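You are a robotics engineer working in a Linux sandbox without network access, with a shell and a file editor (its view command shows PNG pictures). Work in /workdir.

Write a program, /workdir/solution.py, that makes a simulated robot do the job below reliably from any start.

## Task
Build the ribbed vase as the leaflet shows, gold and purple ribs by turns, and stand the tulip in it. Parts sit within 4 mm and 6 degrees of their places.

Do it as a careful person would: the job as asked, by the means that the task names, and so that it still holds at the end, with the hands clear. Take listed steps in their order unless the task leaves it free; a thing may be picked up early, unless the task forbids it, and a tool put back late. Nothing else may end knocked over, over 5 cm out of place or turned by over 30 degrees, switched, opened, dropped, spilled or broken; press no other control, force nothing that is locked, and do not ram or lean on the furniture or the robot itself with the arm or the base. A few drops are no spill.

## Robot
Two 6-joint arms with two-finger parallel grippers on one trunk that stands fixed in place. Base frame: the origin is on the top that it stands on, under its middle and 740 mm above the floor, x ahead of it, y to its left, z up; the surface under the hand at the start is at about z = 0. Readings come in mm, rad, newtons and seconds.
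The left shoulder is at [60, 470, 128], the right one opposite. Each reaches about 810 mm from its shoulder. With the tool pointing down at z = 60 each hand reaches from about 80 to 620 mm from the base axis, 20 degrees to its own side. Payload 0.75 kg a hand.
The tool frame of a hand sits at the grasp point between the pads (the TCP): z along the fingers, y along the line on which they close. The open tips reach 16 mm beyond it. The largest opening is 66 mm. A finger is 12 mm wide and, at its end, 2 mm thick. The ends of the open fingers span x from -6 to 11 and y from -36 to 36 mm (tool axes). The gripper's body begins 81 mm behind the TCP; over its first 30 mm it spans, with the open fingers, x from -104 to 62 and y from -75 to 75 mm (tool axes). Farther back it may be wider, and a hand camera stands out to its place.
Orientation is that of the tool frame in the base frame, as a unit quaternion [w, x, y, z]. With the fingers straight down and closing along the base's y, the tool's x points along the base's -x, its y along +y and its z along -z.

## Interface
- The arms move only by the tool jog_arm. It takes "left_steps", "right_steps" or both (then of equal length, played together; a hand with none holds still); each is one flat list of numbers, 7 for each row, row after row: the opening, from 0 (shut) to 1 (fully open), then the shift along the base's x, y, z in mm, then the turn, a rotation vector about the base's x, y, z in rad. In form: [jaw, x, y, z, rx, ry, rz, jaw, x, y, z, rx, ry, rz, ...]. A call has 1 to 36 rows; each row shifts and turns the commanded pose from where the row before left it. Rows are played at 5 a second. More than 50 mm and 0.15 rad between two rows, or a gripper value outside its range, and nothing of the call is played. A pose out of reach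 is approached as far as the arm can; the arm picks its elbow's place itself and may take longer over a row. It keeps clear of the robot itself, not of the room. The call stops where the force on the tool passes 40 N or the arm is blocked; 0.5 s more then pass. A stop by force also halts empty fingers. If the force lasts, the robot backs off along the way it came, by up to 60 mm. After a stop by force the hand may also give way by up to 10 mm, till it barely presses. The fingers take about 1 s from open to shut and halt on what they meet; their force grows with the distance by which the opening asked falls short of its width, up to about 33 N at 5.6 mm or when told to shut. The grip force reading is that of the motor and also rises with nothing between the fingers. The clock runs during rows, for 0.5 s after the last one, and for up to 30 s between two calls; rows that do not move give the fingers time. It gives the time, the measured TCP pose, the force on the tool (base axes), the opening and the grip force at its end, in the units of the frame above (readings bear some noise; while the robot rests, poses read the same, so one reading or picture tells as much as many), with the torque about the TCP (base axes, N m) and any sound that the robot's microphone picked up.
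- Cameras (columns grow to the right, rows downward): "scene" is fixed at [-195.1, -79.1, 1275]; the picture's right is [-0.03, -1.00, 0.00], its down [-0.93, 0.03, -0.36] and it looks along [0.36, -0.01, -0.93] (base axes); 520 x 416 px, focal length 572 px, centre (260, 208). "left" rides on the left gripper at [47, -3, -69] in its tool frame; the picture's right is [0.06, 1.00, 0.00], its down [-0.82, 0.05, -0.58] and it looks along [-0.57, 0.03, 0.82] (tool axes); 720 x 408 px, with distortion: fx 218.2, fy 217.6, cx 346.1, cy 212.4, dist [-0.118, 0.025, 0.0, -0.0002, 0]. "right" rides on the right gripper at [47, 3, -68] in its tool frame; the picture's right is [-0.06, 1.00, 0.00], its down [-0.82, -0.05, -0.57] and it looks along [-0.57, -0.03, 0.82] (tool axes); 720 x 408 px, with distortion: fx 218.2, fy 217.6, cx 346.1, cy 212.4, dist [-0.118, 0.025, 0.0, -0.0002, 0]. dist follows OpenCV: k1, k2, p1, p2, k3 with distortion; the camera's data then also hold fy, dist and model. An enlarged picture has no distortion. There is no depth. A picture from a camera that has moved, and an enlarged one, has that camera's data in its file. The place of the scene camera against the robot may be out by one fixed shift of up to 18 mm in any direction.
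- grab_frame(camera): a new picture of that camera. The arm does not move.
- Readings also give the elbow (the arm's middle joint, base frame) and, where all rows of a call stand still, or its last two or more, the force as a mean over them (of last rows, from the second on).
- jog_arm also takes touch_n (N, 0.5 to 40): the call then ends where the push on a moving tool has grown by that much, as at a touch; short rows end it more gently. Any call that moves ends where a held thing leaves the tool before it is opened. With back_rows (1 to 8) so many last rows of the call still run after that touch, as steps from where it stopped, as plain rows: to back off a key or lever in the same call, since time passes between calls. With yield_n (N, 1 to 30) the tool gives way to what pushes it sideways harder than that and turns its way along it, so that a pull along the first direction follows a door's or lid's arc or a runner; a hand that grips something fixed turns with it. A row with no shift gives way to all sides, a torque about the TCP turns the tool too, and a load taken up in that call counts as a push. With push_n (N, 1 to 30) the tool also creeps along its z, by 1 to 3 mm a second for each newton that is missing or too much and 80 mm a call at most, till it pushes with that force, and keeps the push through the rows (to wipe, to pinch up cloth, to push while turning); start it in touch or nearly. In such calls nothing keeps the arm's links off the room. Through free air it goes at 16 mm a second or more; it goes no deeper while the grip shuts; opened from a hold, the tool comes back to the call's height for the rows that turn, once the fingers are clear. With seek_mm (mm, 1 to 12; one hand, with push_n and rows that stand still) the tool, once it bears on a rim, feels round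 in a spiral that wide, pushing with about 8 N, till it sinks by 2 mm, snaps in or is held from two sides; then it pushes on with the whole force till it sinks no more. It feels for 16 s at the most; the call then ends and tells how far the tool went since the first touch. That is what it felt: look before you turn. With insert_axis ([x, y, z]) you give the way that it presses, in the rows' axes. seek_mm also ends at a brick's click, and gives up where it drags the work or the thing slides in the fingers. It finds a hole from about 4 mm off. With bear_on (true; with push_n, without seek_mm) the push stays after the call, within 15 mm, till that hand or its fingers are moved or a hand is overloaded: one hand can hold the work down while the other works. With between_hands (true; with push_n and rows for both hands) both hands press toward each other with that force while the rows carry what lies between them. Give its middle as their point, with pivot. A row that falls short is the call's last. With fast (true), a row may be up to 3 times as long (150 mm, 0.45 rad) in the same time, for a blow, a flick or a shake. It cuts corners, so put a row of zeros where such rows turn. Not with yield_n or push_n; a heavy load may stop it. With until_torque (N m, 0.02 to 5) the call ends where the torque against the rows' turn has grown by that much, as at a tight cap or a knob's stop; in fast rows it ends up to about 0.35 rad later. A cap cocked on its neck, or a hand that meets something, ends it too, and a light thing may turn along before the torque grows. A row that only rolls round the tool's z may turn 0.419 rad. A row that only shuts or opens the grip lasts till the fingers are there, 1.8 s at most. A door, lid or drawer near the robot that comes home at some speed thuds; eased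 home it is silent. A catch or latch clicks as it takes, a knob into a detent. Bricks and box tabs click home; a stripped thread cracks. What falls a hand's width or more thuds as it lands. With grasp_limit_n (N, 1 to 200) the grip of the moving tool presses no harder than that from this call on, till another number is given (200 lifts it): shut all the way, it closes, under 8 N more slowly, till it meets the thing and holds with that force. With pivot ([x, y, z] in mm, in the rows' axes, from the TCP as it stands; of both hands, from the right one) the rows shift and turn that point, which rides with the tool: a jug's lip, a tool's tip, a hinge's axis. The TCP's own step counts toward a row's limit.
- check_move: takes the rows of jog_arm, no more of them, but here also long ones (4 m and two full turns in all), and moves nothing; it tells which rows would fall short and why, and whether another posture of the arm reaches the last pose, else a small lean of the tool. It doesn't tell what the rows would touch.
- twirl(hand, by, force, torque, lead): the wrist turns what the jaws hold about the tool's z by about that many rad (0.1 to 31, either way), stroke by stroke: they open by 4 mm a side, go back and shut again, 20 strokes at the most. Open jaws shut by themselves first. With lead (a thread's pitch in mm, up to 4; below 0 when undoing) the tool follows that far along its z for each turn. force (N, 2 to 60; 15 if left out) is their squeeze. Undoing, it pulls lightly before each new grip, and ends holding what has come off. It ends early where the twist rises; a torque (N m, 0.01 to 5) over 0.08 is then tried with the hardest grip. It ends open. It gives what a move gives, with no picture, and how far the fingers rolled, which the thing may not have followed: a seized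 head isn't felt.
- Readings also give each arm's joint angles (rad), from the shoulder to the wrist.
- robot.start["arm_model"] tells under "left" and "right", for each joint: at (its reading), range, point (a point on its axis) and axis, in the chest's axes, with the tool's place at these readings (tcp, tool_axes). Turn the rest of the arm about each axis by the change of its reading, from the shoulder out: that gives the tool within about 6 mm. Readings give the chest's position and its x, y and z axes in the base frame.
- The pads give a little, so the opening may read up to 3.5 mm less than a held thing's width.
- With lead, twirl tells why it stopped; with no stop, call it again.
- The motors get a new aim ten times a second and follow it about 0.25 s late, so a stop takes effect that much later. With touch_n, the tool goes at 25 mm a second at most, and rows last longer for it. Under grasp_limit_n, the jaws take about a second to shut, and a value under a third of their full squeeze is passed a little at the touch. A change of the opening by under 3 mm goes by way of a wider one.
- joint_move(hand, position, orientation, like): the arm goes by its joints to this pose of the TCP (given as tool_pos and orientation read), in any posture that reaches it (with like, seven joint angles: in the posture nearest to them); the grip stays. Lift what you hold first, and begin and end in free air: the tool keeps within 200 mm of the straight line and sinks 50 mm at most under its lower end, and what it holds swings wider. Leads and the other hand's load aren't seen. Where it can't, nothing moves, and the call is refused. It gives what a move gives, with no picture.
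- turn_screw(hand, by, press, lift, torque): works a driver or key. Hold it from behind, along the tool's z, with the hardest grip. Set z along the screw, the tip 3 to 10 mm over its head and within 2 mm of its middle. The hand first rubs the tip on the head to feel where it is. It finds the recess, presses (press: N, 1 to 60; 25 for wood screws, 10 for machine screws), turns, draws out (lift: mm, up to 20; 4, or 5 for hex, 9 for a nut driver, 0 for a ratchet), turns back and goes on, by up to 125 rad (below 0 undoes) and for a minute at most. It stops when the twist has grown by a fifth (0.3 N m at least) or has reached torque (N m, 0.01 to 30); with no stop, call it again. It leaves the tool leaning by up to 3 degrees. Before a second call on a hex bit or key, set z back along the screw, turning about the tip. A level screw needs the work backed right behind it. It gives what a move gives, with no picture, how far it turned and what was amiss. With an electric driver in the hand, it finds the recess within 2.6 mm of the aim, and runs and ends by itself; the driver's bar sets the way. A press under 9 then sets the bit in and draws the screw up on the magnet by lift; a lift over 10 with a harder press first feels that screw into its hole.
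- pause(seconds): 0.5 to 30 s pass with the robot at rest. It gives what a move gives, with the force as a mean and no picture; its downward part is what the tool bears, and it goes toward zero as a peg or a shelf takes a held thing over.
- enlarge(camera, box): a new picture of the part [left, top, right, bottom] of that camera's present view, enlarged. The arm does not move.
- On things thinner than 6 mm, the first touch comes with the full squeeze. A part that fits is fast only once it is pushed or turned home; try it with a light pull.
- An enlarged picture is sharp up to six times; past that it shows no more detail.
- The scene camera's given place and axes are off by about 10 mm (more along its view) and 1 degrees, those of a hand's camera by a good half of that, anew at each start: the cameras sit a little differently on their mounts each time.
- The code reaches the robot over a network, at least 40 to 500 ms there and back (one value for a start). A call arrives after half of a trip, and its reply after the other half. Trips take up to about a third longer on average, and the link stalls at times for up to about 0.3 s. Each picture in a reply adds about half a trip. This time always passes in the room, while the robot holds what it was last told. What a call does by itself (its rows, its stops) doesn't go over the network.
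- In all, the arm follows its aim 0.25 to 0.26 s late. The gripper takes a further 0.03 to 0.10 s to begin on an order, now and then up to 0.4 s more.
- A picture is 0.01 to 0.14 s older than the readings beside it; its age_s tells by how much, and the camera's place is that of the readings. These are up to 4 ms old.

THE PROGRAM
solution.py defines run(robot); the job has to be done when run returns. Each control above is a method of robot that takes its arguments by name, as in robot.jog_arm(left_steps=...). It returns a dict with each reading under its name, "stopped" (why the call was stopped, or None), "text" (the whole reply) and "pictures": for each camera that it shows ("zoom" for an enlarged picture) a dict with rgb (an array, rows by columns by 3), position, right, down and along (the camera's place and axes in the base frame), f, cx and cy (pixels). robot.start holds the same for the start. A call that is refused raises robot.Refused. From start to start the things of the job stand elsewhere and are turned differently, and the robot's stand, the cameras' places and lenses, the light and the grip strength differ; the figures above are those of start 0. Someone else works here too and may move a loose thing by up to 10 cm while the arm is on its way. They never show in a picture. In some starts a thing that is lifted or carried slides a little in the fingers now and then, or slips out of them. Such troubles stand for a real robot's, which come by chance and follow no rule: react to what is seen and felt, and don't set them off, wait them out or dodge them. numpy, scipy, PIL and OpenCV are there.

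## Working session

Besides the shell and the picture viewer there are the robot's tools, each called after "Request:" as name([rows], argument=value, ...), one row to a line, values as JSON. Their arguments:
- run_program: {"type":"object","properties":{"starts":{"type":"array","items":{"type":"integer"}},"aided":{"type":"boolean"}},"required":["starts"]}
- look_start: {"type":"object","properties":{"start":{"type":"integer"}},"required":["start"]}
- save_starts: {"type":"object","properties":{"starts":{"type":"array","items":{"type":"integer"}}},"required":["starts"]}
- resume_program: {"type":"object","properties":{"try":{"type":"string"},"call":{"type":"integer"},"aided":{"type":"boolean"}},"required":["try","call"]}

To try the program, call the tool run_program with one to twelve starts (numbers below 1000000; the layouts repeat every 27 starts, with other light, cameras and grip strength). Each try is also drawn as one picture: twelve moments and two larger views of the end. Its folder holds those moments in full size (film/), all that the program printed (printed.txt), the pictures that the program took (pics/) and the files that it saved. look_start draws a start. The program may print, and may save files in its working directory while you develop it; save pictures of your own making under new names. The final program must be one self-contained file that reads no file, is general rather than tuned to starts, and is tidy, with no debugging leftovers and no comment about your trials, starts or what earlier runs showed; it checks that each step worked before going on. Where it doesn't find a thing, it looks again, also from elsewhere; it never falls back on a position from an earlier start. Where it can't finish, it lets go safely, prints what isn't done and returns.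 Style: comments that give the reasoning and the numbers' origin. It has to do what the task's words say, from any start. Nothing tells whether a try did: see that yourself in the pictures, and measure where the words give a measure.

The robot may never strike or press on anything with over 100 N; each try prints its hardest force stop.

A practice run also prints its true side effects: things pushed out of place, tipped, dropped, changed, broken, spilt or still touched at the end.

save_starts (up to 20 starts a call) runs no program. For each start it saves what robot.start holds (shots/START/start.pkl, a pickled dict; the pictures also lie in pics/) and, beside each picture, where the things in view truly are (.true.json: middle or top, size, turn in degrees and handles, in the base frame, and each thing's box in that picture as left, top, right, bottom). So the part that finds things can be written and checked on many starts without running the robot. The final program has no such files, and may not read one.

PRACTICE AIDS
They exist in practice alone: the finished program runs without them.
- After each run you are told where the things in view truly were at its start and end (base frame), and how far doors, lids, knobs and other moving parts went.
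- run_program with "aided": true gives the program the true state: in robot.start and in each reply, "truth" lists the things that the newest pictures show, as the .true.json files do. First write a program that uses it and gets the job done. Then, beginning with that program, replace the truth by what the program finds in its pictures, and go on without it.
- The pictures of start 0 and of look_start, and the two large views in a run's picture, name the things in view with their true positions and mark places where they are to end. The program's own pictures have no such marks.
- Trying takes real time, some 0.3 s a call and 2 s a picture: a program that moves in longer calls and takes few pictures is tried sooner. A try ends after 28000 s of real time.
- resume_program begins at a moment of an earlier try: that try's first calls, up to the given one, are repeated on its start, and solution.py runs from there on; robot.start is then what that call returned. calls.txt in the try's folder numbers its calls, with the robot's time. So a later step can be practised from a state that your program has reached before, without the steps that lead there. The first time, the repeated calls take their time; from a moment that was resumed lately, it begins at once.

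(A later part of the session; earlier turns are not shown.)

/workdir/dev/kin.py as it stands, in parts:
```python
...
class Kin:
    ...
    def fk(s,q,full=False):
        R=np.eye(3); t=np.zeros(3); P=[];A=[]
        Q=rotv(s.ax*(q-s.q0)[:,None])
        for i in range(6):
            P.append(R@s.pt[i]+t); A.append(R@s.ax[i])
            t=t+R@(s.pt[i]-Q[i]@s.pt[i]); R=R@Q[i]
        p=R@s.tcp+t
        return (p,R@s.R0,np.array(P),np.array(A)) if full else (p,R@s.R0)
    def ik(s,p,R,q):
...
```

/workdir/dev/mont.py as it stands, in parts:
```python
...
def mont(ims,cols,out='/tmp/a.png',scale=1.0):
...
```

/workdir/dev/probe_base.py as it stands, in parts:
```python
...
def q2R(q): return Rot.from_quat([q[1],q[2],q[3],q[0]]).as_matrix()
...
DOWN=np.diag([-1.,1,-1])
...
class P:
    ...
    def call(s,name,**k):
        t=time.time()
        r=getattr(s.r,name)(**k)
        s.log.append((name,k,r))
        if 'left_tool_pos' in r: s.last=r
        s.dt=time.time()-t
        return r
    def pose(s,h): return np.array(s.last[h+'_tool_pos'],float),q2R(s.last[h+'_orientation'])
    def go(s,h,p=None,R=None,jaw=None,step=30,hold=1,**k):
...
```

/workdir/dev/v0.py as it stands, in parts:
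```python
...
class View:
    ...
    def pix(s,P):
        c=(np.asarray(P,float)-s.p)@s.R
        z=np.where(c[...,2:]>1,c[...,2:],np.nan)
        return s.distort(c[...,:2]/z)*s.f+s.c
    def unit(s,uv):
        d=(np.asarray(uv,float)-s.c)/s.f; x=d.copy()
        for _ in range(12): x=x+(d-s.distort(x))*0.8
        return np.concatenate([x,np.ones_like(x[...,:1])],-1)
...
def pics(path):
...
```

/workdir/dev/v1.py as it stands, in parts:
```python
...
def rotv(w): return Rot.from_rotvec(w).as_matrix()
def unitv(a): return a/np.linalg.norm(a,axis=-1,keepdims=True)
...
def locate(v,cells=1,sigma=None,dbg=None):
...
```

```bash
cd /workdir; cat > /tmp/a.py <<'E'
import sys; sys.path.insert(0,'dev')
from v1 import *; from kin import Kin; from probe_base import q2R
import pickle
np.set_printoptions(precision=1,suppress=True,linewidth=200)
L=pickle.load(open('runs/006_start2/log.pkl','rb'))
std=set(L[0][2].keys())
seen=set()
for n,k,r in L:
    for line in r['text'].split('\n'):
        key=line.split(':')[0]
        if key not in std and key not in seen: seen.add(key); print('   >>',line[:300])
for path in ('runs/006_start2/log.pkl',):
  L=pickle.load(open(path,'rb')); h='right'
  K=Kin(L[0][2],h); st=L[0][2]
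  p=np.array(st[h+'_tool_pos']); R=q2R(st[h+'_orientation']); q=K.q0; qc0=q
  for n,k,r in L[1:]:
    if n!='jog_arm' or h+'_steps' not in k: continue
    for row in np.reshape(k[h+'_steps'],(-1,7)):
        qprev=q
        p=p+row[1:4]; R=rotv(row[4:])@R; q,e=K.ik(p,R,q)
        if abs(row[1:]).max()>0: last=q-qprev
    qm=np.array(r[h+'_joint angles'])[K.k]; pm,Rm=K.fk(qm)
    print('lastdq',(last*1000).round(0),'lag',(qm-q)*1000,'fk',pm-r[h+'_tool_pos'], 'q',q[1:3])
E
python3 /tmp/a.py
```

```text
   >> left joints allow a turn about the tool's z of: [3.491, -2.443]
   >> right joints allow a turn about the tool's z of: [1.92, -4.014]
   >> taken
   >> left_mean force: [6.07, -3.64, 4.83]
   >> right_mean force: [5.63, 10.96, 5.44]
   >> left hand out of reach, approached as far as the arm can: row 10 (row 10: joint 5 at its end (1 is at the shoulder); short by 5.0 mm and 0.052 rad)
lastdq [  1. -97. 126.  -0. -32.   2.] lag [  2.2  12.3 -10.5  -0.6  12.1   1.1] fk [-0.4 -0.3  0. ] q [-0.1  1.6]
lastdq [  1. -97. 126.  -0. -32.   2.] lag [ 4.2 11.3 -9.5 -0.6 10.1  1.1] fk [-0.1  0.3 -0.3] q [-0.1  1.6]
lastdq [  1. -97. 126.  -0. -32.   2.] lag [ 4.2  9.3 -7.5  1.4 10.1  1.1] fk [-0.4  0.2 -0.2] q [-0.1  1.6]
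lastdq [  1. -97. 126.  -0. -32.   2.] lag [ 4.2  9.3 -7.5  1.4 10.1  1.1] fk [-0.2  0.2 -0.2] q [-0.1  1.6]
lastdq [  1. -97. 126.  -0. -32.   2.] lag [ 5.2  7.3 -7.5 -2.6 10.1  3.1] fk [ 0.1 -0.1  0.1] q [-0.1  1.6]
lastdq [ -18.  -14.   19.    4.   -4. -133.] lag [-21.   21.9 -28.8  19.5  38.  -17.3] fk [0.5 0.1 0.2] q [-0.3  2. ]
lastdq [ 24.  -5.   3. -25. -13. 137.] lag [-16.7   8.5 -15.7  24.8  20.7 -21.6] fk [-0.2 -0.2 -0.3] q [-0.4  2. ]
lastdq [ -0.   1. -84.   1.  83.  -5.] lag [-16.7   7.8  -2.8  19.6   8.6 -17.1] fk [ 0.6  0.4 -0.1] q [-0.4  1.9]
lastdq [ -0.  -1.  84.  -1. -83.   5.] lag [-14.7   8.5 -20.7  19.8  23.7 -19.6] fk [ 0.   0.3 -0.5] q [-0.4  2. ]
lastdq [  2.  53. -56.   4.  37. -94.] lag [-17.5 -10.1  -4.9  20.5  21.9 -11.9] fk [-0.1 -0.2 -0. ] q [-0.1  1.7]
lastdq [ 13.  21. -28.  -5.  14. 131.] lag [  2.2 -18.1  11.2  -4.2  -0.7   0.9] fk [-0.1 -0.1 -0.3] q [0.1 1.5]
lastdq [  0.   4. -89.  -0.  84.  -6.] lag [  4.2 -15.2   8.9  -4.1  -1.2   7.3] fk [0.2 0.6 0. ] q [0.1 1.4]
lastdq [ -0.  -4.  89.   0. -84.   6.] lag [  4.2 -11.1  -7.8  -4.2  10.3   1.9] fk [-0.2 -0.4 -0.4] q [0.1 1.5]
lastdq [   7.    0.    4.  -25.    3. -112.] lag [ -8.2   4.1 -26.2  21.   25.7   0. ] fk [-0.1  0.2 -0.1] q [0.3 1.2]
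lastdq [-19. -32.  43.  22. -42.  90.] lag [ 0.5 16.5 -8.  -0.9 10.3  3.9] fk [-0.   0.1 -0.3] q [0.1 1.6]
lastdq [ -0.  -3. -79.   5.  77.  29.] lag [ 0.5 14.8  8.3 -1.1 -0.2  4.8] fk [0.  0.  0.1] q [0.1 1.5]
lastdq [  0.   3.  79.  -5. -77. -29.] lag [ 0.5 11.5 -6.   4.1 10.3 12.9] fk [-0.1 -0.1 -0.3] q [0.1 1.6]
lastdq [ 23.   5. -13. -29. -10. -96.] lag [-9.5 -5.  -5.1 18.4 18.4 -1.4] fk [ 0.3  0.4 -0. ] q [0.2 1.2]
lastdq [  7. -14.  26. -29. -48. 110.] lag [ -6.3  22.3  -8.4  12.1   7.9 -13.1] fk [ 0.7 -0.4  0.3] q [0.1 1.5]
lastdq [ -0.   4. -89.   1.  84. -11.] lag [-4.3 17.8 12.8 10.7 -4.1 -2.2] fk [-0.3  0.1  0.1] q [0.1 1.4]
lastdq [ -0.  -4.  89.  -1. -84.  11.] lag [-0.3 19.3  0.6 10.1  3.9 -4.1] fk [ 0.2  0.  -0.8] q [0.1 1.5]
lastdq [-68. -21.  36.  40.  52.   9.] lag [  3.6  14.6 -15.    3.1   5.8   3.4] fk [-0.4 -0.   0.1] q [-0.1  1.7]
lastdq [ 39.  27. -40.  16. -25. 130.] lag [  0.2 -17.2   5.3  -3.9  10.6   2.1] fk [ 0.1  0.2 -0.1] q [-0.   1.6]
lastdq [ -0.   4. -88.   4.  81.  24.] lag [  3.2 -13.9   1.1  -7.1   4.8   6.1] fk [-0.1 -0.  -0.5] q [-0.   1.5]
lastdq [  0.  -4.  88.  -4. -81. -24.] lag [  3.2 -10.2 -18.7  -2.9  16.6  15.1] fk [-0.2 -0.  -0.3] q [-0.   1.6]
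lastdq [ -10.  -24.   30.    1.  -32. -125.] lag [ -8.8  21.5 -22.4  20.3  35.6 -11.7] fk [-0.2 -0.1 -0.2] q [-0.3  1.9]
lastdq [ 56.   3. -35. -28.  91.  -7.] lag [-17.1  17.1 -15.6  20.6  24.6 -14.3] fk [0.1 0.3 0.2] q [-0.3  1.8]
lastdq [ -0.   6. -89.  -0.  83.  -3.] lag [-17.1  11.  -17.3  20.9  24.4 -12.5] fk [0.2 0.2 0.2] q [-0.3  1.7]
lastdq [ -0.  -6.  89.   0. -83.   3.] lag [-17.1  17.1 -22.6  20.6  30.6 -15.3] fk [ 0.2 -0.2 -0.6] q [-0.3  1.8]
lastdq [  12.  132. -188.   17.   98.   81.] lag [ -8.4 -10.    3.9  15.   10.3  -7.7] fk [ 0.   0.  -0.4] q [0.4 1. ]
lastdq [   2.  -42.   77.  -47.    5. -115.] lag [ -9.1  30.9 -16.4  19.6  11.9  -1.4] fk [-0.4  0.2 -0.2] q [0.3 1.2]
lastdq [   0.   13. -104.   -4.   91.   -9.] lag [-7.1 15.7 -3.2 19.9 12.2  0.1] fk [-0.4  0.2 -0.1] q [0.3 1.1]
lastdq [ -0. -13. 104.   4. -91.   9.] lag [ -7.1  28.9 -22.4  15.6  21.9  -6.4] fk [-0.   0.   0.2] q [0.3 1.2]
lastdq [-68. -31.  16.   5. -22.  44.] lag [ -6.   13.4 -16.6   4.6  14.9 -14.2] fk [ 0.2 -0.1 -0.2] q [-0.3  1.7]
```

```bash
cd /workdir; grep '^right go' runs/006_start2/printed.txt | cut -d' ' -f3- | sed 's/stop.*//' | head -34; cat > /tmp/b.py <<'E'
import sys; sys.path.insert(0,'dev')
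from v1 import *; from kin import Kin; from probe_base import q2R
import pickle
np.set_printoptions(precision=1,suppress=True,linewidth=200)
out={}
for run,F in (('006_start2',[215,-50,0]),('006_start6',[265,-100,0]),('006_start11',[215,-50,0])):
    PP=pics(f'runs/{run}/log.pkl')
    for x in PP:
        if x['cam']=='scene': continue
        v=View(x['pic']); v.p=v.p-F; o=locate(v,1)
        h=x['cam']; st=x['state']
        if o is None or o['frac']<0.85: print('fail',run,h,o and o['frac']); continue
        out.setdefault((run,h),[]).append(dict(q=np.array(st[h+'_joint angles']),p=np.array(st[h+'_tool_pos']),R=q2R(st[h+'_orientation']),cp=v.p+F,cR=v.R,mp=o['p']+F,mR=o['R'],H=o['H'],start=PP[0]['state']['arm_model'],F=st[h+'_wrist_force'],T=st[h+'_torque']))
pickle.dump(out,open('/tmp/cal.pkl','wb'))
E
python3 /tmp/b.py
```

```text
[ 225. -170.  240.] err [ 0.3  1.4 -1.1] [-0.7  0.3  0.1] F [6.3, 10.6, 5.6] 
[ 225. -170.  240.] err [-0.6  1.2 -0.7] [-0.6  0.3  0.1] F [5.4, 10.2, 4.9] 
[ 225. -170.  240.] err [-0.9  1.  -0.7] [-0.6  0.3  0.1] F [4.1, 7.7, 3.2] 
[ 225. -170.  240.] err [-1.1  1.  -0.7] [-0.5  0.5  0.1] F [3.1, 8.0, 3.4] 
[ 225. -170.  240.] err [-1.1  0.9 -0.4] [-0.6  0.1  0.1] F [2.2, 2.4, -1.7] 
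[ 230.8 -261.1  211.5] err [ 1.4 -0.7  2.7] [-0.6  2.  -0.1] F [6.6, 7.9, 3.3] 
[ 224.6 -239.   223.4] err [ 0.1 -0.   2.1] [-0.1  1.3  0.1] F [6.3, 7.5, 4.5] 
[ 224.6 -239.   248.4] err [-0.  -1.2 -1.7] [-0.2  1.3  0. ] F [0.6, -0.1, -7.2] 
[ 224.6 -239.   223.4] err [ 0.5 -0.3  4. ] [-0.1  1.1  0.2] F [5.6, 6.7, 5.3] 
[ 247.7 -186.9  219.8] err [-0.8 -4.2  4.9] [ 0.3  1.1 -0.3] F [-5.3, -9.3, -6.8] 
[ 226.7 -114.1  223.1] err [-1.3 -3.4  4.1] [ 0.4 -0.3 -0. ] F [-4.0, -11.4, -7.3] 
[ 226.7 -114.1  248.1] err [-2.1 -3.1  3.3] [ 0.2 -0.3 -0.1] F [-4.3, -12.3, -7.5] 
[ 226.7 -114.1  223.1] err [-1.1 -0.7  7.2] [ 0.5 -0.5  0.2] F [1.1, 3.7, 4.6] 
[ 247.5 -140.5  226.8] err [-1.1 -0.   5.4] [ 0.3  1.2 -0.8] F [-2.2, -6.3, -3.0] 
[ 245.7 -187.4  217.5] err [ 0.9  0.6 -2.8] [-0.8  0.7  0.1] F [8.6, 9.3, 3.5] 
[ 245.7 -187.4  242.5] err [ 0.1  0.  -7.2] [-1.1  1.  -0.3] F [-0.9, 0.1, -7.4] 
[ 245.7 -187.4  217.5] err [-0.3  0.8 -1.3] [-0.6  0.8 -0.4] F [9.6, 8.8, 3.6] 
[ 231.1 -110.9  233.1] err [-1.5 -3.4  3.9] [-0.1  1.2 -0.5] F [-4.1, -9.3, -3.6] 
[259.2 -97.1 228.8] err [ 0.5  2.1 -7.5] [-1.   1.1  0.4] F [6.8, 12.1, 5.6] 
[259.2 -97.1 253.8] err [  0.3   0.6 -12. ] [-1.2  1.2 -0. ] F [-0.1, -0.8, -7.1] 
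[259.2 -97.1 228.8] err [-1.5  1.6 -7.9] [-1.   1.1  0.2] F [7.2, 12.6, 5.6] 
[ 239.9 -243.5  231.7] err [ 1.7  3.4 -0.2] [-0.1  0.3 -0. ] F [7.5, 8.1, 3.2] 
[ 230.7 -182.   238.9] err [-2.8 -4.5  4.3] [-0.2 -0.3  0. ] F [-6.2, -7.5, -4.2] 
[ 230.7 -182.   263.9] err [-1.7 -2.6  4.5] [ 0.  -0.6 -0. ] F [-7.0, -8.3, -7.9] 
[ 230.7 -182.   238.9] err [-0.9 -0.6  9. ] [ 0.3 -0.6 -0.3] F [2.3, 2.5, 6.4] 
[ 242.8 -231.7  213.6] err [-1.   0.9  0.5] [-0.9  2.   0.3] F [7.2, 8.0, 5.2] 
[ 200.7 -243.9  243.8] err [ 0.3 -0.6 -0.1] [-0.7  2.  -0.2] F [0.4, -1.7, -5.9] 
[ 200.7 -243.9  268.8] err [-0.1 -0.9  2. ] [-0.2  1.6 -0.1] F [-2.2, -4.3, -7.0] 
[ 200.7 -243.9  243.8] err [0.2 0.  2.8] [-0.5  1.8 -0. ] F [4.2, 8.8, 6.3] 
[214.2 -91.3 234.1] err [-0.7 -3.6  4.2] [0.2 0.9 0.1] F [-5.7, -15.3, -8.2] 
[ 214.7 -128.7  233.8] err [ 1.7  3.  -7.2] [-0.9  1.6 -0.4] F [7.6, 15.7, 4.2] 
[ 214.7 -128.7  258.8] err [-0.2  0.2 -4.4] [-0.9  1.6 -0.4] F [-2.3, -8.0, -7.0] 
[ 214.7 -128.7  233.8] err [ 0.8  2.3 -4.6] [-1.1  1.7 -0.2] F [6.6, 14.7, 5.3] 
[ 300. -330.  280.] err [1.6 0.2 1.4] [-0.1  0.7  0.5] F [8.4, 5.2, 7.0] 
```

```bash
cd /workdir; cat > /tmp/c.py <<'E'
import sys; sys.path.insert(0,'dev')
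from v1 import *; from kin import Kin
import pickle
from scipy.optimize import least_squares
np.set_printoptions(precision=1,suppress=True,linewidth=220)
out=pickle.load(open('/tmp/cal.pkl','rb'))
for (run,h),D in out.items():
    K=Kin({'arm_model':D[0]['start']},h)
    rows=[];ys=[];prevq=None;dirn=np.zeros(6)
    for d in D:
        q=d['q'][K.k]; p,R,P,A=K.fk(q,True)
        if prevq is not None: dirn=np.where(abs(q-prevq)>0.01,np.sign(q-prevq),dirn)
        prevq=q
        c=d['cp']
        y=np.r_[d['mp']-c,Rot.from_matrix(d['mR']@d['cR'].T).as_rotvec()*200]
        Jq=np.hstack([np.cross(A,c-P),200*A]).T/1000   # per mrad
        Jm=np.block([[R,np.zeros((3,3))],[np.zeros((3,3)),R*0.2]])
        com=p+R@[-15,0,-110]
        tau=np.einsum('ij,ij->i',A,np.cross(com-P,[0,0,-1.]))/100
        d.update(Jq=Jq,Jm=Jm,y=y,tau=tau,dirn=dirn)
    def fit(f,sd):
        X=np.vstack([f(d) for d in D]); Y=np.concatenate([d['y'] for d in D])
        x=np.linalg.solve(X.T@X+np.diag(0.5**2/np.array(sd,float)**2),X.T@Y); r=(Y-X@x).reshape(-1,6); return x,r
    print(run,h,'raw mean',np.mean([d['y'] for d in D],0),'sd',np.std([d['y'] for d in D],0))
    x,r=fit(lambda d:np.hstack([d['Jm'],d['Jq']]),[5]*3+[10]*3+[40]*6); print('  off',x,'res',r.std(0))
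    x,r=fit(lambda d:np.hstack([d['Jm'],d['Jq'],d['Jq']*d['tau']]),[5]*3+[10]*3+[40]*6+[30]*6); print('  +flex',x[12:],'res',r.std(0))
    x,r=fit(lambda d:np.hstack([d['Jm'],d['Jq'],d['Jq']*d['tau'],d['Jq']*d['dirn']]),[5]*3+[10]*3+[40]*6+[30]*12); print('  +dir',x[12:],'res',r.std(0))
    x,r=fit(lambda d:np.hstack([d['Jm'],d['Jq'],d['Jq']*d['tau'],d['Jq']*np.sin(d['q'][K.k]),d['Jq']*np.cos(d['q'][K.k])]),[5]*3+[10]*3+[40]*6+[30]*18); print('  +sin',x[12:],'res',r.std(0))
E
python3 /tmp/c.py
```

```text
006_start2 right raw mean [ 2.8  2.6 -2.7 -4.1 -3.5 -1.5] sd [2.5 2.  1.3 1.  1.4 0.5]
  off [ -4.5   0.7  -0.6  -3.3  -6.8   0.2   7.8   7.    1.  -24.6   6.1  14.8] res [0.6 0.3 0.4 0.3 0.5 0.1]
  +flex [  0.   -0.4   3.4 -11.9 -11.3   4.5] res [0.7 0.3 0.2 0.2 0.3 0.2]
  +dir [  0.   -0.7   2.9 -12.3 -10.3   2.6   0.    0.5   0.5  -0.1   0.4  -0.3] res [0.6 0.3 0.2 0.2 0.3 0.2]
  +sin [  0.   -7.5  11.5  -7.7 -14.2   2.2  27.8  21.6 -12.5   4.   11.5  -0.2  12.1  24.9  -0.3  -8.7  -0.4  -0.3] res [0.6 0.3 0.2 0.2 0.3 0.2]
006_start2 left raw mean [-6.5  5.9  2.9 -7.2  9.1  0.8] sd [2.5 2.9 2.1 1.  0.9 1.1]
  off [  6.3   2.8   2.9   3.8  -1.4   0.3 -17.5 -15.7  12.4  56.5  -5.2 -10.2] res [0.7 0.4 0.8 0.2 0.4 0.1]
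  +flex [ 0.   2.7 -3.1  3.2  4.1  4.1] res [0.7 0.4 0.3 0.3 0.4 0.1]
  +dir [ 0.   2.9 -2.9 -2.4  5.8 -0.5  1.3 -0.1 -0.3 -0.3 -0.2  0.1] res [0.5 0.4 0.3 0.3 0.3 0.2]
  +sin [  0.    6.7  -3.6  -3.3  -4.6  10.4 -21.2 -17.4 -12.4  -0.3  -0.1  -0.5 -24.   -5.8   4.4  23.5  10.2  -1.5] res [0.5 0.4 0.3 0.3 0.3 0.2]
006_start6 right raw mean [ 2.3  0.1 -5.   4.1  4.6 17.6] sd [1.4 3.5 1.4 3.6 3.3 0.6]
  off [ -5.4   1.2   4.2   9.6   4.5  -7.3  -7.1  -5.7   9.   31.2  -5.4 -89.9] res [0.7 0.3 0.5 0.2 0.5 0.2]
  +flex [ 0.   1.8 -1.  -1.5 -5.5  5.7] res [0.8 0.3 0.3 0.2 0.4 0.2]
  +dir [ 0.   1.5 -1.4  1.2 -5.6  5.3  0.5  0.3  0.2  0.5 -0.2 -0.5] res [0.7 0.3 0.3 0.2 0.4 0.2]
  +sin [  0.   -6.9   9.9  10.7 -14.3   1.6  18.7  24.2 -10.9  15.7   5.2   0.4   2.9  37.4   3.3  -0.4   7.9  -0.9] res [0.6 0.2 0.3 0.2 0.4 0.3]
006_start6 left raw mean [ -1.6  -7.    3.3  12.4 -12.6   1.8] sd [3.6 2.4 2.7 2.8 1.3 3. ]
  off [  3.9  -6.7  -8.8 -12.2  -0.8  -0.4  25.6   8.8  -6.1 -86.3   7.8  27.7] res [0.7 0.5 0.6 0.3 0.5 0.3]
  +flex [  0.   -0.2   9.6  -6.1 -14.7 -28.6] res [0.7 0.5 0.4 0.3 0.5 0.2]
  +dir [  0.   -0.7   8.4  -3.7 -13.7 -26.8  -0.9   0.5   0.6   0.1   0.3  -0.1] res [0.6 0.5 0.4 0.3 0.5 0.2]
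  +sin [  0.    4.2   3.8  -5.6  -2.5 -40.6  16.5  -9.8  -2.   -2.5   4.8  -1.   21.9 -15.4  -9.9 -14.5 -10.2   0.9] res [0.6 0.4 0.3 0.3 0.4 0.2]
006_start11 right raw mean [ -0.7   5.9  -5.9  -3.8 -13.9   2.5] sd [1.9 2.7 2.3 2.2 1.7 0.7]
  off [ -2.9  -2.6   1.7  14.1  -2.5  -3.4  37.6   3.6   1.6 -56.8 -29.1  27.4] res [1.3 0.9 0.4 0.7 0.7 0.1]
  +flex [  0.    1.9   0.5 -17.1  -2.1   3.4] res [1.2 1.  0.3 0.6 0.6 0.2]
  +dir [  0.    1.7   0.3 -18.3   0.4   4.8   0.5   0.6   0.8  -0.1   0.8   0.3] res [1.2 1.  0.3 0.6 0.6 0.2]
  +sin [  0.   12.  -11.8  -9.4  15.5   2.8  55.3 -28.5   5.4   4.1 -13.2  -1.3  45.4 -11.7  -2.7 -24.  -11.3  -2.8] res [1.  1.  0.3 0.6 0.6 0.2]
006_start11 left raw mean [-2.4  4.1  9.3  7.1 -6.4  8.5] sd [2.4 3.3 1.2 2.1 1.4 1.2]
  off [  7.1   3.5  -9.8   8.2   3.   -2.9   8.    6.1 -12.2 -49.9  23.9  46.8] res [0.8 0.7 0.5 0.4 0.4 0.2]
  +flex [  0.   -1.7   4.6  -5.8 -11.2 -11.5] res [0.7 0.7 0.3 0.4 0.4 0.2]
  +dir [  0.   -0.5   6.   -3.5 -12.   -6.7  -0.1  -0.2   0.6   0.4   0.1   0.4] res [0.7 0.7 0.3 0.4 0.4 0.2]
  +sin [  0.    0.9  -1.5  -9.7  -2.7 -10.3   2.1  -3.    6.   -6.1   4.3   1.    8.6  -2.4  -4.9  -9.8  -7.2  -0. ] res [0.8 0.6 0.3 0.4 0.4 0.2]
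```

```bash
cd /workdir; cat dev/probe_base.py dev/kin.py > solution.py; cat >> solution.py <<'E'
import builtins
def run(robot):
    s=P(robot); h='right'; K=Kin(robot.start,h); pr=builtins.print; builtins.print=lambda *a,**k:None
    rec=[]
    def note(tag):
        q,_=K.ik(*s.cmd[h],np.array(s.last[h+'_joint angles'])[K.k])
        qm,_=K.ik(*s.pose(h),q)
        rec.append((tag,s.last['time_s'],q,np.array(s.last[h+'_joint angles'])[K.k],qm,s.cmd[h][0],s.pose(h)[0],s.last[h+'_wrist_force']))
    try:
        s.go('left',[300,330,280],DOWN)
        s.go(h,[240,-60,260],DOWN); s.go(h,[240,-60,150]); note('arr')
        for i in range(6): s.call('pause',seconds=0.5); note('pause')
        s.call('pause',seconds=5); note('pause5')
        for i in range(3): s.go(h,hold=0); note('zero')
        q=rec[-1][2].copy()
        for j in (0,1,2,4,3):
            for d in [5]*6+[-5]*12+[5]*6:
                q[j]+=d/1000; s.go(h,*K.fk(q),hold=0); note('j%d'%j)
    finally:
        builtins.print=pr
        pickle.dump(rec,open('rec.pkl','wb'))
E
```

```text
(no output)
```

Request:
run_program(starts=[2])

```text
start 2: the program ran to its end; ended at 127 s after 133 calls; force stops 0; side effects: none; picture: runs/007_start2/film.png
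truly, at the start (base frame, mm): gold vase rib middle [180.0, 85.0, 84.0], turned -180.0 degrees; purple vase rib middle [180.0, -185.0, 84.0], turned -180.0 degrees; gold vase rib middle [190.0, 140.0, 84.0], turned 0.0 degrees; purple vase rib middle [190.0, -240.0, 84.0], turned 0.0 degrees; gold vase rib middle [180.0, 195.0, 84.0], turned -180.0 degrees; purple vase rib middle [180.0, -295.0, 84.0], turned -180.0 degrees; teal vase tube middle [315.0, 100.0, 87.0], turned -90.0 degrees; gold vase collar middle [96.0, -304.0, 14.0], turned -170.0 degrees; red glitter tulip middle [358.0, -171.0, 19.0], turned -9.0 degrees; marble vase foot middle [215.0, -50.0, 19.0], turned -90.0 degrees; teal project board middle [240.0, -50.0, 22.0], turned -90.0 degrees; vase leaflet middle [510.0, -50.0, 133.0], turned -90.0 degrees
truly, at the end (base frame, mm): gold vase rib middle [180.0, 85.0, 84.0], turned -180.0 degrees; purple vase rib middle [180.0, -185.0, 84.0], turned -180.0 degrees; gold vase rib middle [190.0, 140.0, 84.0], turned 0.0 degrees; purple vase rib middle [190.0, -240.0, 84.0], turned 0.0 degrees; gold vase rib middle [180.0, 195.0, 84.0], turned -180.0 degrees; purple vase rib middle [180.0, -295.0, 84.0], turned -180.0 degrees; teal vase tube middle [315.0, 100.0, 87.0], turned -90.0 degrees; gold vase collar middle [96.0, -304.0, 14.0], turned -170.0 degrees; red glitter tulip middle [358.0, -171.0, 19.0], turned -9.0 degrees; marble vase foot middle [215.0, -50.0, 19.0], turned -90.0 degrees; teal project board middle [240.0, -50.0, 22.0], turned -90.0 degrees; vase leaflet middle [510.0, -50.0, 133.0], turned -90.0 degrees
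```

```bash
cd /workdir; cat > /tmp/d.py <<'E'
import pickle,numpy as np,glob,cv2
np.set_printoptions(precision=1,suppress=True,linewidth=220)
rec=pickle.load(open(sorted(glob.glob('runs/*/rec.pkl'))[-1],'rb'))
q0=rec[0][2]
im=np.full((6*150+450,1400,3),255,np.uint8)
def plot(k,y,col,sc):
    pts=np.array([(10+i*10,k*150+75-v*sc) for i,v in enumerate(y)]).astype(np.int32)
    cv2.polylines(im,[pts],False,col,1); [cv2.circle(im,tuple(map(int,p)),2,col,-1) for p in pts]
for j in range(6):
    cv2.line(im,(0,j*150+75),(1400,j*150+75),(200,200,200)); cv2.putText(im,'j%d'%j,(0,j*150+20),0,.5,0)
    plot(j,[(r[2]-q0)[j]*1000 for r in rec],(255,0,0),2); plot(j,[(r[3]-q0)[j]*1000 for r in rec],(0,0,255),2)
for j in range(3):
    cv2.line(im,(0,(j+6)*150+75),(1400,(j+6)*150+75),(200,200,200))
    plot(6+j,[(r[5]-rec[0][5])[j] for r in rec],(255,0,0),4); plot(6+j,[(r[6]-rec[0][5])[j] for r in rec],(0,0,255),4)
cv2.imwrite('/tmp/a.png',im)
for r in rec[:12]: print(r[0],r[1],(r[3]-r[2])*1000,r[6]-r[5],r[7])
E
python3 /tmp/d.py
```

```text
arr 4.8 [ 2.1 12.2 -4.8 -0.7  9.6  3. ] [-0.7 -0.2 -4.3] [5.0, 11.8, 2.7]
pause 6.0 [ 2.1 12.2 -4.8 -0.7  9.6  3. ] [-0.8 -0.3 -4.3] [4.1, 11.1, 2.2]
pause 7.2 [ 2.1 12.2 -2.8 -0.7  9.6  3. ] [-0.8 -0.4 -4.3] [3.9, 10.0, 1.5]
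pause 8.3 [ 2.1 11.2 -2.8 -0.7  7.6  3. ] [-0.9 -0.5 -4.3] [4.4, 9.7, 1.7]
pause 9.6 [ 2.1 11.2 -2.8 -0.7  7.6  3. ] [-0.9 -0.6 -4.2] [4.1, 9.6, 2.4]
pause 10.8 [ 2.1 11.2 -1.8 -0.7  7.6  3. ] [-0.9 -0.7 -4.2] [3.5, 7.5, 1.4]
pause 11.9 [ 2.1 11.2 -1.8 -0.7  7.6  3. ] [-1.  -0.7 -4.1] [3.1, 7.8, 0.5]
pause5 17.6 [ 2.1  9.2  0.2 -0.7  5.6  3. ] [-0.9 -0.8 -3.6] [2.0, 6.0, 0.3]
zero 18.4 [ 2.1  7.2  0.2 -0.7  5.6  3. ] [-0.9 -0.9 -3.6] [2.5, 5.6, 0.4]
zero 19.3 [ 2.1  7.2  0.2 -0.7  5.6  3. ] [-0.9 -0.8 -3.5] [3.5, 6.7, 2.3]
zero 20.2 [ 2.1  7.2  0.2 -0.7  5.6  5. ] [-0.9 -0.8 -3.5] [4.8, 6.8, 1.6]
j0 21.1 [-0.9  7.2  0.2 -0.7  4.6  3. ] [-0.  -1.  -3.7] [4.9, 10.7, 2.7]
```

View /tmp/a.png

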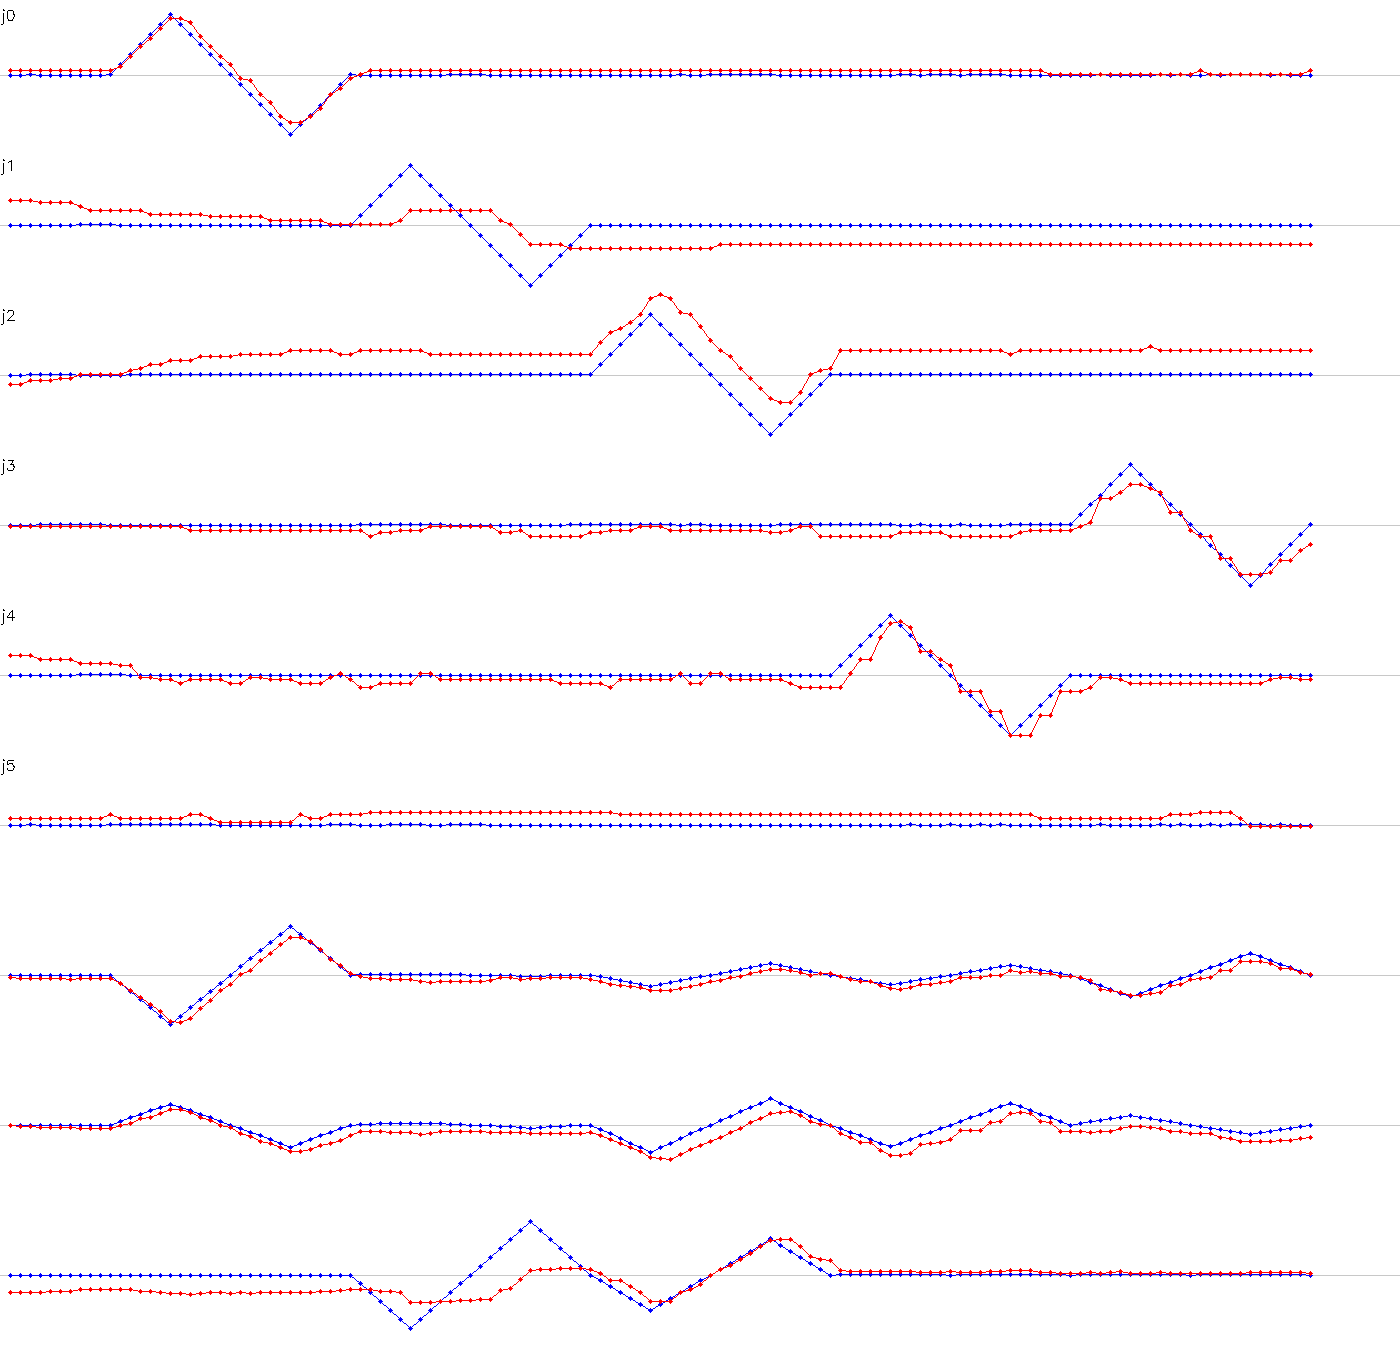

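```bash
cd /workdir; cat > /tmp/e.py <<'E'
import sys; sys.path.insert(0,'dev')
from v1 import *; from mont import mont
PP=[x for x in pics('runs/006_start2/log.pkl') if x['cam']=='right']
op=[x['pic']['rgb'] for x in PP if x['state']['right_finger_gap']>65]
mx=np.max(op,0)
g=lambda a:(255*(a/255.)**0.6).astype(np.uint8)[...,::-1]
mont([cv2.resize(g(mx)[130:408,100:600],None,fx=1.5,fy=1.5)]+[cv2.resize(g(x['pic']['rgb'])[130:408,100:600],None,fx=1.5,fy=1.5) for x in PP[2:5]],2)
print([(x['state']['right_finger_gap'],x['state']['right_finger_force']) for x in PP[:6]])
E
python3 /tmp/e.py
```

```text
[(66.0, 0.0), (66.0, 0.1), (40.2, 0.0), (20.3, 0.0), (0.2, 26.0), (66.0, 0.0)]
```

View /tmp/a.png

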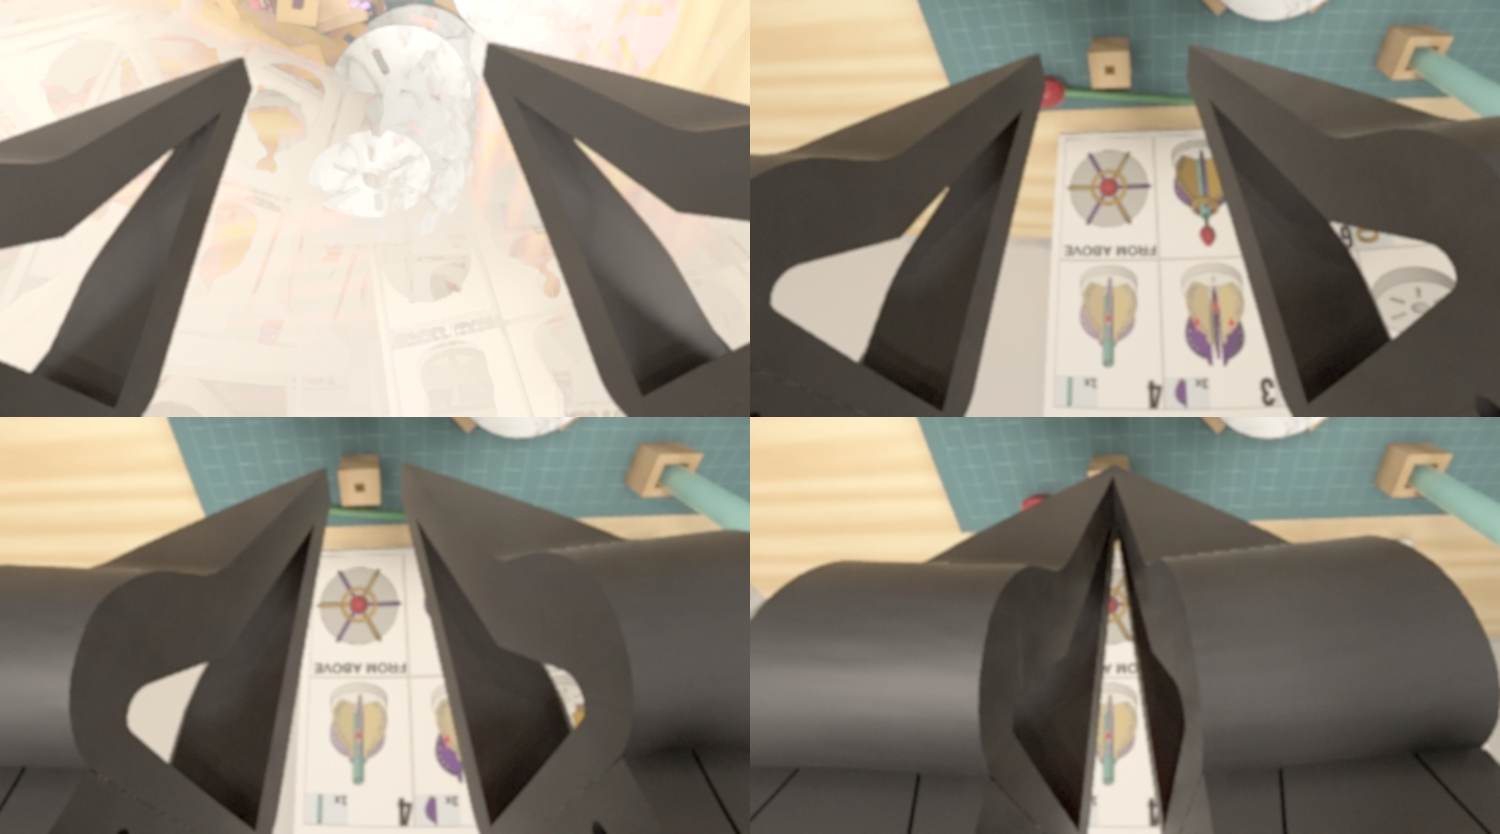

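```bash
cd /workdir; cat > /tmp/f.py <<'E'
import sys; sys.path.insert(0,'dev')
from v1 import *; from kin import Kin; from probe_base import q2R
import pickle
from scipy.optimize import least_squares
np.set_printoptions(precision=1,suppress=True,linewidth=220)
out=pickle.load(open('/tmp/cal.pkl','rb')); mounts={}
for (run,h),D in out.items():
    K=Kin({'arm_model':D[0]['start']},h)
    Rm=K.R0.T@D[0]['cR']; pm=K.R0.T@(D[0]['cp']-K.tcp)
    for d in D:
        R=d['cR']@Rm.T; p=d['cp']-R@pm
        d['qq'],_=K.ik(p,R,d['q'][K.k]); p,R,P,A=K.fk(d['qq'],True)
        d['tau']=np.einsum('ij,ij->i',A,np.cross(p+R@[-15,0,-110]-P,[0,0,-1.]))/100
        C=np.linalg.inv(d['H'])*0.3**2*4+np.diag([.15**2]*3+[.0004**2]*3); d['L']=np.linalg.cholesky(np.linalg.inv(C)).T
    sd=np.r_[[5]*3,[8]*3,[50]*6,[10]*6,1,1,.5]
    def res(x,S):
        r=[]
        for d in S:
            p,R=K.fk(d['qq']+(x[6:12]+x[12:18]*d['tau'])/1000)
            cp=p+R@(pm+x[:3])+x[18:21]; cR=R@rotv(x[3:6]/1000)@Rm
            r.append(d['L']@np.r_[cp-d['mp'],Rot.from_matrix(cR@d['mR'].T).as_rotvec()])
        return np.r_[np.concatenate(r),x/sd]
    o=least_squares(res,np.zeros(21),args=(D,),loss='soft_l1'); x=o.x
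    print(run,h,'pm',pm,'mount',x[:6],'dq',x[6:12],'flex',x[12:18],'b',x[18:],'chi',o.fun[:-21].reshape(-1,6).std(0),'sd',np.sqrt(np.diag(np.linalg.inv(o.jac.T@o.jac)))[:6])
    mounts[run,h]=(pm+x[:3],rotv(x[3:6]/1000)@Rm)
pickle.dump(mounts,open('/tmp/mounts.pkl','wb'))
x=pics('runs/005_start3/log.pkl')[-1]; v=View(x['pic']); v.p=v.p-[215,0,0]; o=locate(v,1); print(o['frac'],o['p']-v.p,o['sd']); v.p=o['p']; v.R=o['R']
X,Z=np.meshgrid(np.arange(-80,10,.2),np.arange(170,0,-.2)); uv=v.pix(np.stack([X,0*X-132.5,Z],-1)).astype(np.float32)
im=cv2.remap(v.rgb,uv[...,0],uv[...,1],cv2.INTER_CUBIC)[...,::-1].copy()
im[::50]=255; im[:,::50]=255
cv2.imwrite('/tmp/a.png',im)
E
python3 /tmp/f.py
```

```text
006_start2 right pm [ 45.9   2.2 -68.1] mount [-4.2  0.7 -1.7 -2.8 -5.8  0.3] dq [  7.1   9.8 -12.5 -24.    9.4  14.3] flex [ -0.   -0.6   3.1 -13.  -11.9  -0.2] b [-0.1 -0.1 -2.2] chi [1.1 0.8 1.1 1.4 1.1 0.7] sd [0.1 0.3 0.5 0.4 0.4 7.9]
006_start2 left pm [ 47.4  -3.4 -67.9] mount [ 6.1  2.2  2.1  2.8 -0.3  0. ] dq [-18.3  -2.7  -1.4  56.2  -8.5 -12. ] flex [ 0.  -0.1  1.3 -3.  -2.1  6.5] b [-2.2  3.9  1.2] chi [1.1 0.8 1.2 1.1 1.3 0.7] sd [0.2 0.5 0.6 0.6 0.4 7.9]
006_start6 right pm [ 46.1   1.7 -68.1] mount [-5.1  0.7  4.6  9.4  5.7 -1.3] dq [ -8.7   4.1  -9.   31.1   0.4 -97.3] flex [ 0.  -0.2  1.3 -6.5 -6.5 -1.4] b [-2.2 -1.5 -0.7] chi [1.3 0.7 1.  0.9 1.6 0.9] sd [0.1 0.3 0.4 0.3 0.4 8.1]
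006_start6 left pm [ 47.3  -3.4 -67.8] mount [  3.4  -6.   -7.7 -11.6   0.2  -0.2] dq [ 25.6   9.  -10.5 -87.2  11.8  27.8] flex [ -0.   -0.9   2.4  -3.5  -4.  -21.7] b [ 0.7 -1.5  0.3] chi [1.5 1.3 1.3 1.6 1.7 1.7] sd [0.2 0.5 0.6 0.7 0.5 7.9]
006_start11 right pm [ 46.9   1.7 -68.2] mount [-2.5 -3.   1.1 14.9  0.2  0.4] dq [ 15.9  12.1 -17.  -59.1 -27.2   3.1] flex [  0.   -0.4   3.   -8.7 -11.3  -0.7] b [-8.2  2.8 -1.3] chi [1.4 0.8 1.4 1.2 0.9 0.9] sd [0.1 0.4 0.4 0.3 0.4 7.9]
006_start11 left pm [ 47.7  -2.9 -67.7] mount [ 6.9  4.4 -9.6  8.4  4.  -1.4] dq [ 17.3  12.  -24.  -50.6  25.5  57. ] flex [ -0.   -1.7   4.2  -7.5  -6.5 -18.8] b [ 3.7  0.7 -0.1] chi [0.9 1.5 1.5 1.8 1.7 1.3] sd [0.2 0.5 0.5 0.6 0.5 8.1]
0.9745509 [ 0.3 12.3 11.3] [0.2 0.1 0.1 0.  0.  0. ]
```

View /tmp/a.png

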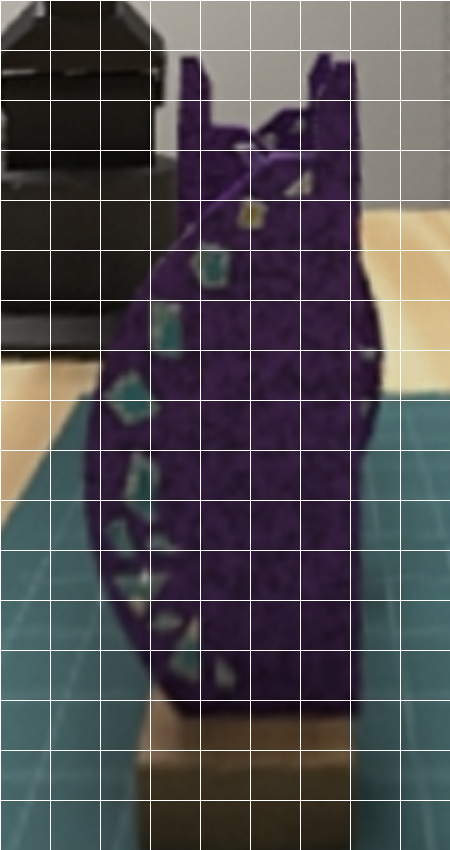

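```bash
cd /workdir; cat > /tmp/g.py <<'E'
import sys; sys.path.insert(0,'dev')
from v1 import *; from mont import mont
import pickle
from scipy.optimize import least_squares
np.set_printoptions(precision=1,suppress=True,linewidth=220)
M=pickle.load(open('/tmp/mounts.pkl','rb'))
obs=[]; ims=[]
for (run,h),(pm,Rm) in M.items():
    PP=[x for x in pics(f'runs/{run}/log.pkl') if x['cam']==h and x['state'][h+'_finger_gap']>65]
    v=View(PP[0]['pic']); v.p=pm; v.R=Rm
    g=np.percentile([x['pic']['rgb'].max(2) for x in PP],70,axis=0).astype(np.float32)
    dark=(g<85).astype(np.uint8)
    im=cv2.cvtColor(g.astype(np.uint8),cv2.COLOR_GRAY2BGR)
    cs,_=cv2.findContours(dark,cv2.RETR_EXTERNAL,cv2.CHAIN_APPROX_NONE); c=np.vstack([k[:,0] for k in cs if len(k)>300]).astype(float)
    for sg in (-1,1):
        k=c[(sg*(c[:,0]-345)>0)&(abs(c[:,0]-345)<120)&(c[:,1]>120)]
        tip=k[np.argmin(k[:,1]+0.6*sg*k[:,0])]
        d=c-tip; r=np.linalg.norm(d,axis=1); a=np.degrees(np.arctan2(d[:,1],sg*d[:,0]))
        outer=c[(r>8)&(r<80)&(a>5)&(a<40)]; inner=c[(r>35)&(r<170)&(a>60)&(a<95)]
        for nm,e in (('o',outer),('i',inner)):
            t=np.linalg.svd(e-e.mean(0))[2][0]; n=np.array([-t[1],t[0]])
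            s=np.arange(-4,4.01,.25); P=e[:,None]+s[:,None]*n
            prof=ndi.map_coordinates(g,[P[...,1],P[...,0]],order=1); gr=abs(np.diff(prof,axis=1))**2
            e=e+((gr*(s[1:]-.125)).sum(1)/gr.sum(1))[:,None]*n
            obs.append((nm,sg,v,v.unit(e)@v.R.T,run+h))
            for p in e: im[int(p[1]+.5),int(p[0]+.5)]=(0,0,255)
        r=v.unit(tip)@v.R.T; print(run,h,sg,'tip on z=16:',v.p+r*(16-v.p[2])/r[2])
    ims.append(im[130:,150:550])
mont(ims,3)
for nm in 'oi':
    def res(x):
        out=[]
        for n,sg,v,r,_ in obs:
            if n!=nm: continue
            A=np.array([x[0],sg*x[1],16]); B=np.array([x[2],sg*x[3],-30]); N=unitv(np.cross(A-v.p,B-v.p))
            out.append(unitv(r)@N*218)
        return out
    o=least_squares(lambda x:np.concatenate(res(x)),[6,34,12,50 if nm=='o' else 34],loss='soft_l1')
    print(nm,o.x,[round(float(r.mean()),1) for r in res(o.x)],o.fun.std())
E
python3 /tmp/g.py
```

```text
006_start2 right -1 tip on z=16: [  5.8 -35.5  16. ]
006_start2 right 1 tip on z=16: [ 6.  34.8 16. ]
006_start2 left -1 tip on z=16: [  8.6 -33.8  16. ]
006_start2 left 1 tip on z=16: [ 7.7 32.6 16. ]
006_start6 right -1 tip on z=16: [  6.8 -35.   16. ]
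006_start6 right 1 tip on z=16: [ 6.1 33.6 16. ]
006_start6 left -1 tip on z=16: [  7.8 -35.3  16. ]
006_start6 left 1 tip on z=16: [ 8.  32.3 16. ]
006_start11 right -1 tip on z=16: [ 27.5 -13.6  16. ]
006_start11 right 1 tip on z=16: [26.5  2.9 16. ]
006_start11 left -1 tip on z=16: [  8.1 -33.9  16. ]
006_start11 left 1 tip on z=16: [ 8.6 33.7 16. ]
o [ 21.1   6.1 -81.8 299.4] [-0.2, 1.7, 0.5, 2.3, 0.5, 2.8, 0.6, -0.2, 22.0, nan, 0.3, 0.6] 7.28916807429605
i [ -7.5  36.4 -27.6  42.7] [2.3, 1.1, 0.9, 2.1, 3.8, 3.2, 0.7, 1.5, -2.9, nan, 0.1, 0.3] 3.3864771754556835/tmp/g.py:21: RuntimeWarning: Mean of empty slice.
  t=np.linalg.svd(e-e.mean(0))[2][0]; n=np.array([-t[1],t[0]])
numpy/_core/_methods.py:136: RuntimeWarning: invalid value encountered in divide
  ret = um.true_divide(
/tmp/g.py:39: RuntimeWarning: Mean of empty slice.
  print(nm,o.x,[round(float(r.mean()),1) for r in res(o.x)],o.fun.std())
numpy/_core/_methods.py:144: RuntimeWarning: invalid value encountered in scalar divide
  ret = ret.dtype.type(ret / rcount)
```

```bash
cd /workdir; python3 - <<'E'
s=open('/tmp/g.py').read()
s=s.replace("dark=(g<85)","dark=(g<np.median(g[200:230,215:235].ravel())*1.5)").replace("70,axis=0","85,axis=0").replace("print(run,h,sg,","(run,h,sg,")
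s=s[:s.index("for nm in 'oi':")]+'''
keys=sorted({o[4] for o in obs})
def res(x):
    out=[]
    for n,sg,v,r,k in obs:
        m=x[:4] if n=='o' else x[4:8]; j=8+4*keys.index(k); Q=rotv([0,0,x[j+3]/1000]); p=Q@(v.p+x[j:j+3])
        A=np.array([m[0],sg*m[1],16]); B=np.array([m[2],sg*m[3],-30]); N=unitv(np.cross(A-p,B-p))
        out.append(unitv(r@Q.T)@N*218/np.sqrt(len(r))*5)
    return out
o=least_squares(lambda x:np.r_[np.concatenate(res(x)),x[8:]/np.tile([.5,.5,2,8],6),(x[0]-6.5)/1,(x[5]-33)/.5],np.r_[6,34,12,55,6,33,10,35,np.zeros(24)],loss='soft_l1')
print(o.x[:8],'\\n',keys,o.x[8:].reshape(-1,4),[round(float(np.sqrt((r**2).sum())/5),1) for r in res(o.x)])
'''
open('/tmp/g.py','w').write(s)
E
python3 /tmp/g.py
```

```text
[  6.7  35.5   3.   64.5  -1.2  33.  -20.4  38.9] 
 ['006_start11left', '006_start11right', '006_start2left', '006_start2right', '006_start6left', '006_start6right'] [[  0.1  -1.3   5.  -38.8]
 [ -0.7   1.1  -0.    3.9]
 [  0.    1.2  -0.8  11.7]
 [ -0.1   0.2  -0.2  -8. ]
 [  0.4   2.5   0.3  36.9]
 [  0.    0.9  -1.3 -13.4]] [0.6, 0.1, 0.5, 0.1, 3.4, 0.2, 5.3, 0.3, 0.7, 0.1, 0.7, 0.1, 1.0, 0.3, 0.3, 0.4, 0.7, 0.2, 0.5, 0.1, 1.9, 0.6, 7.3, 0.6]
```

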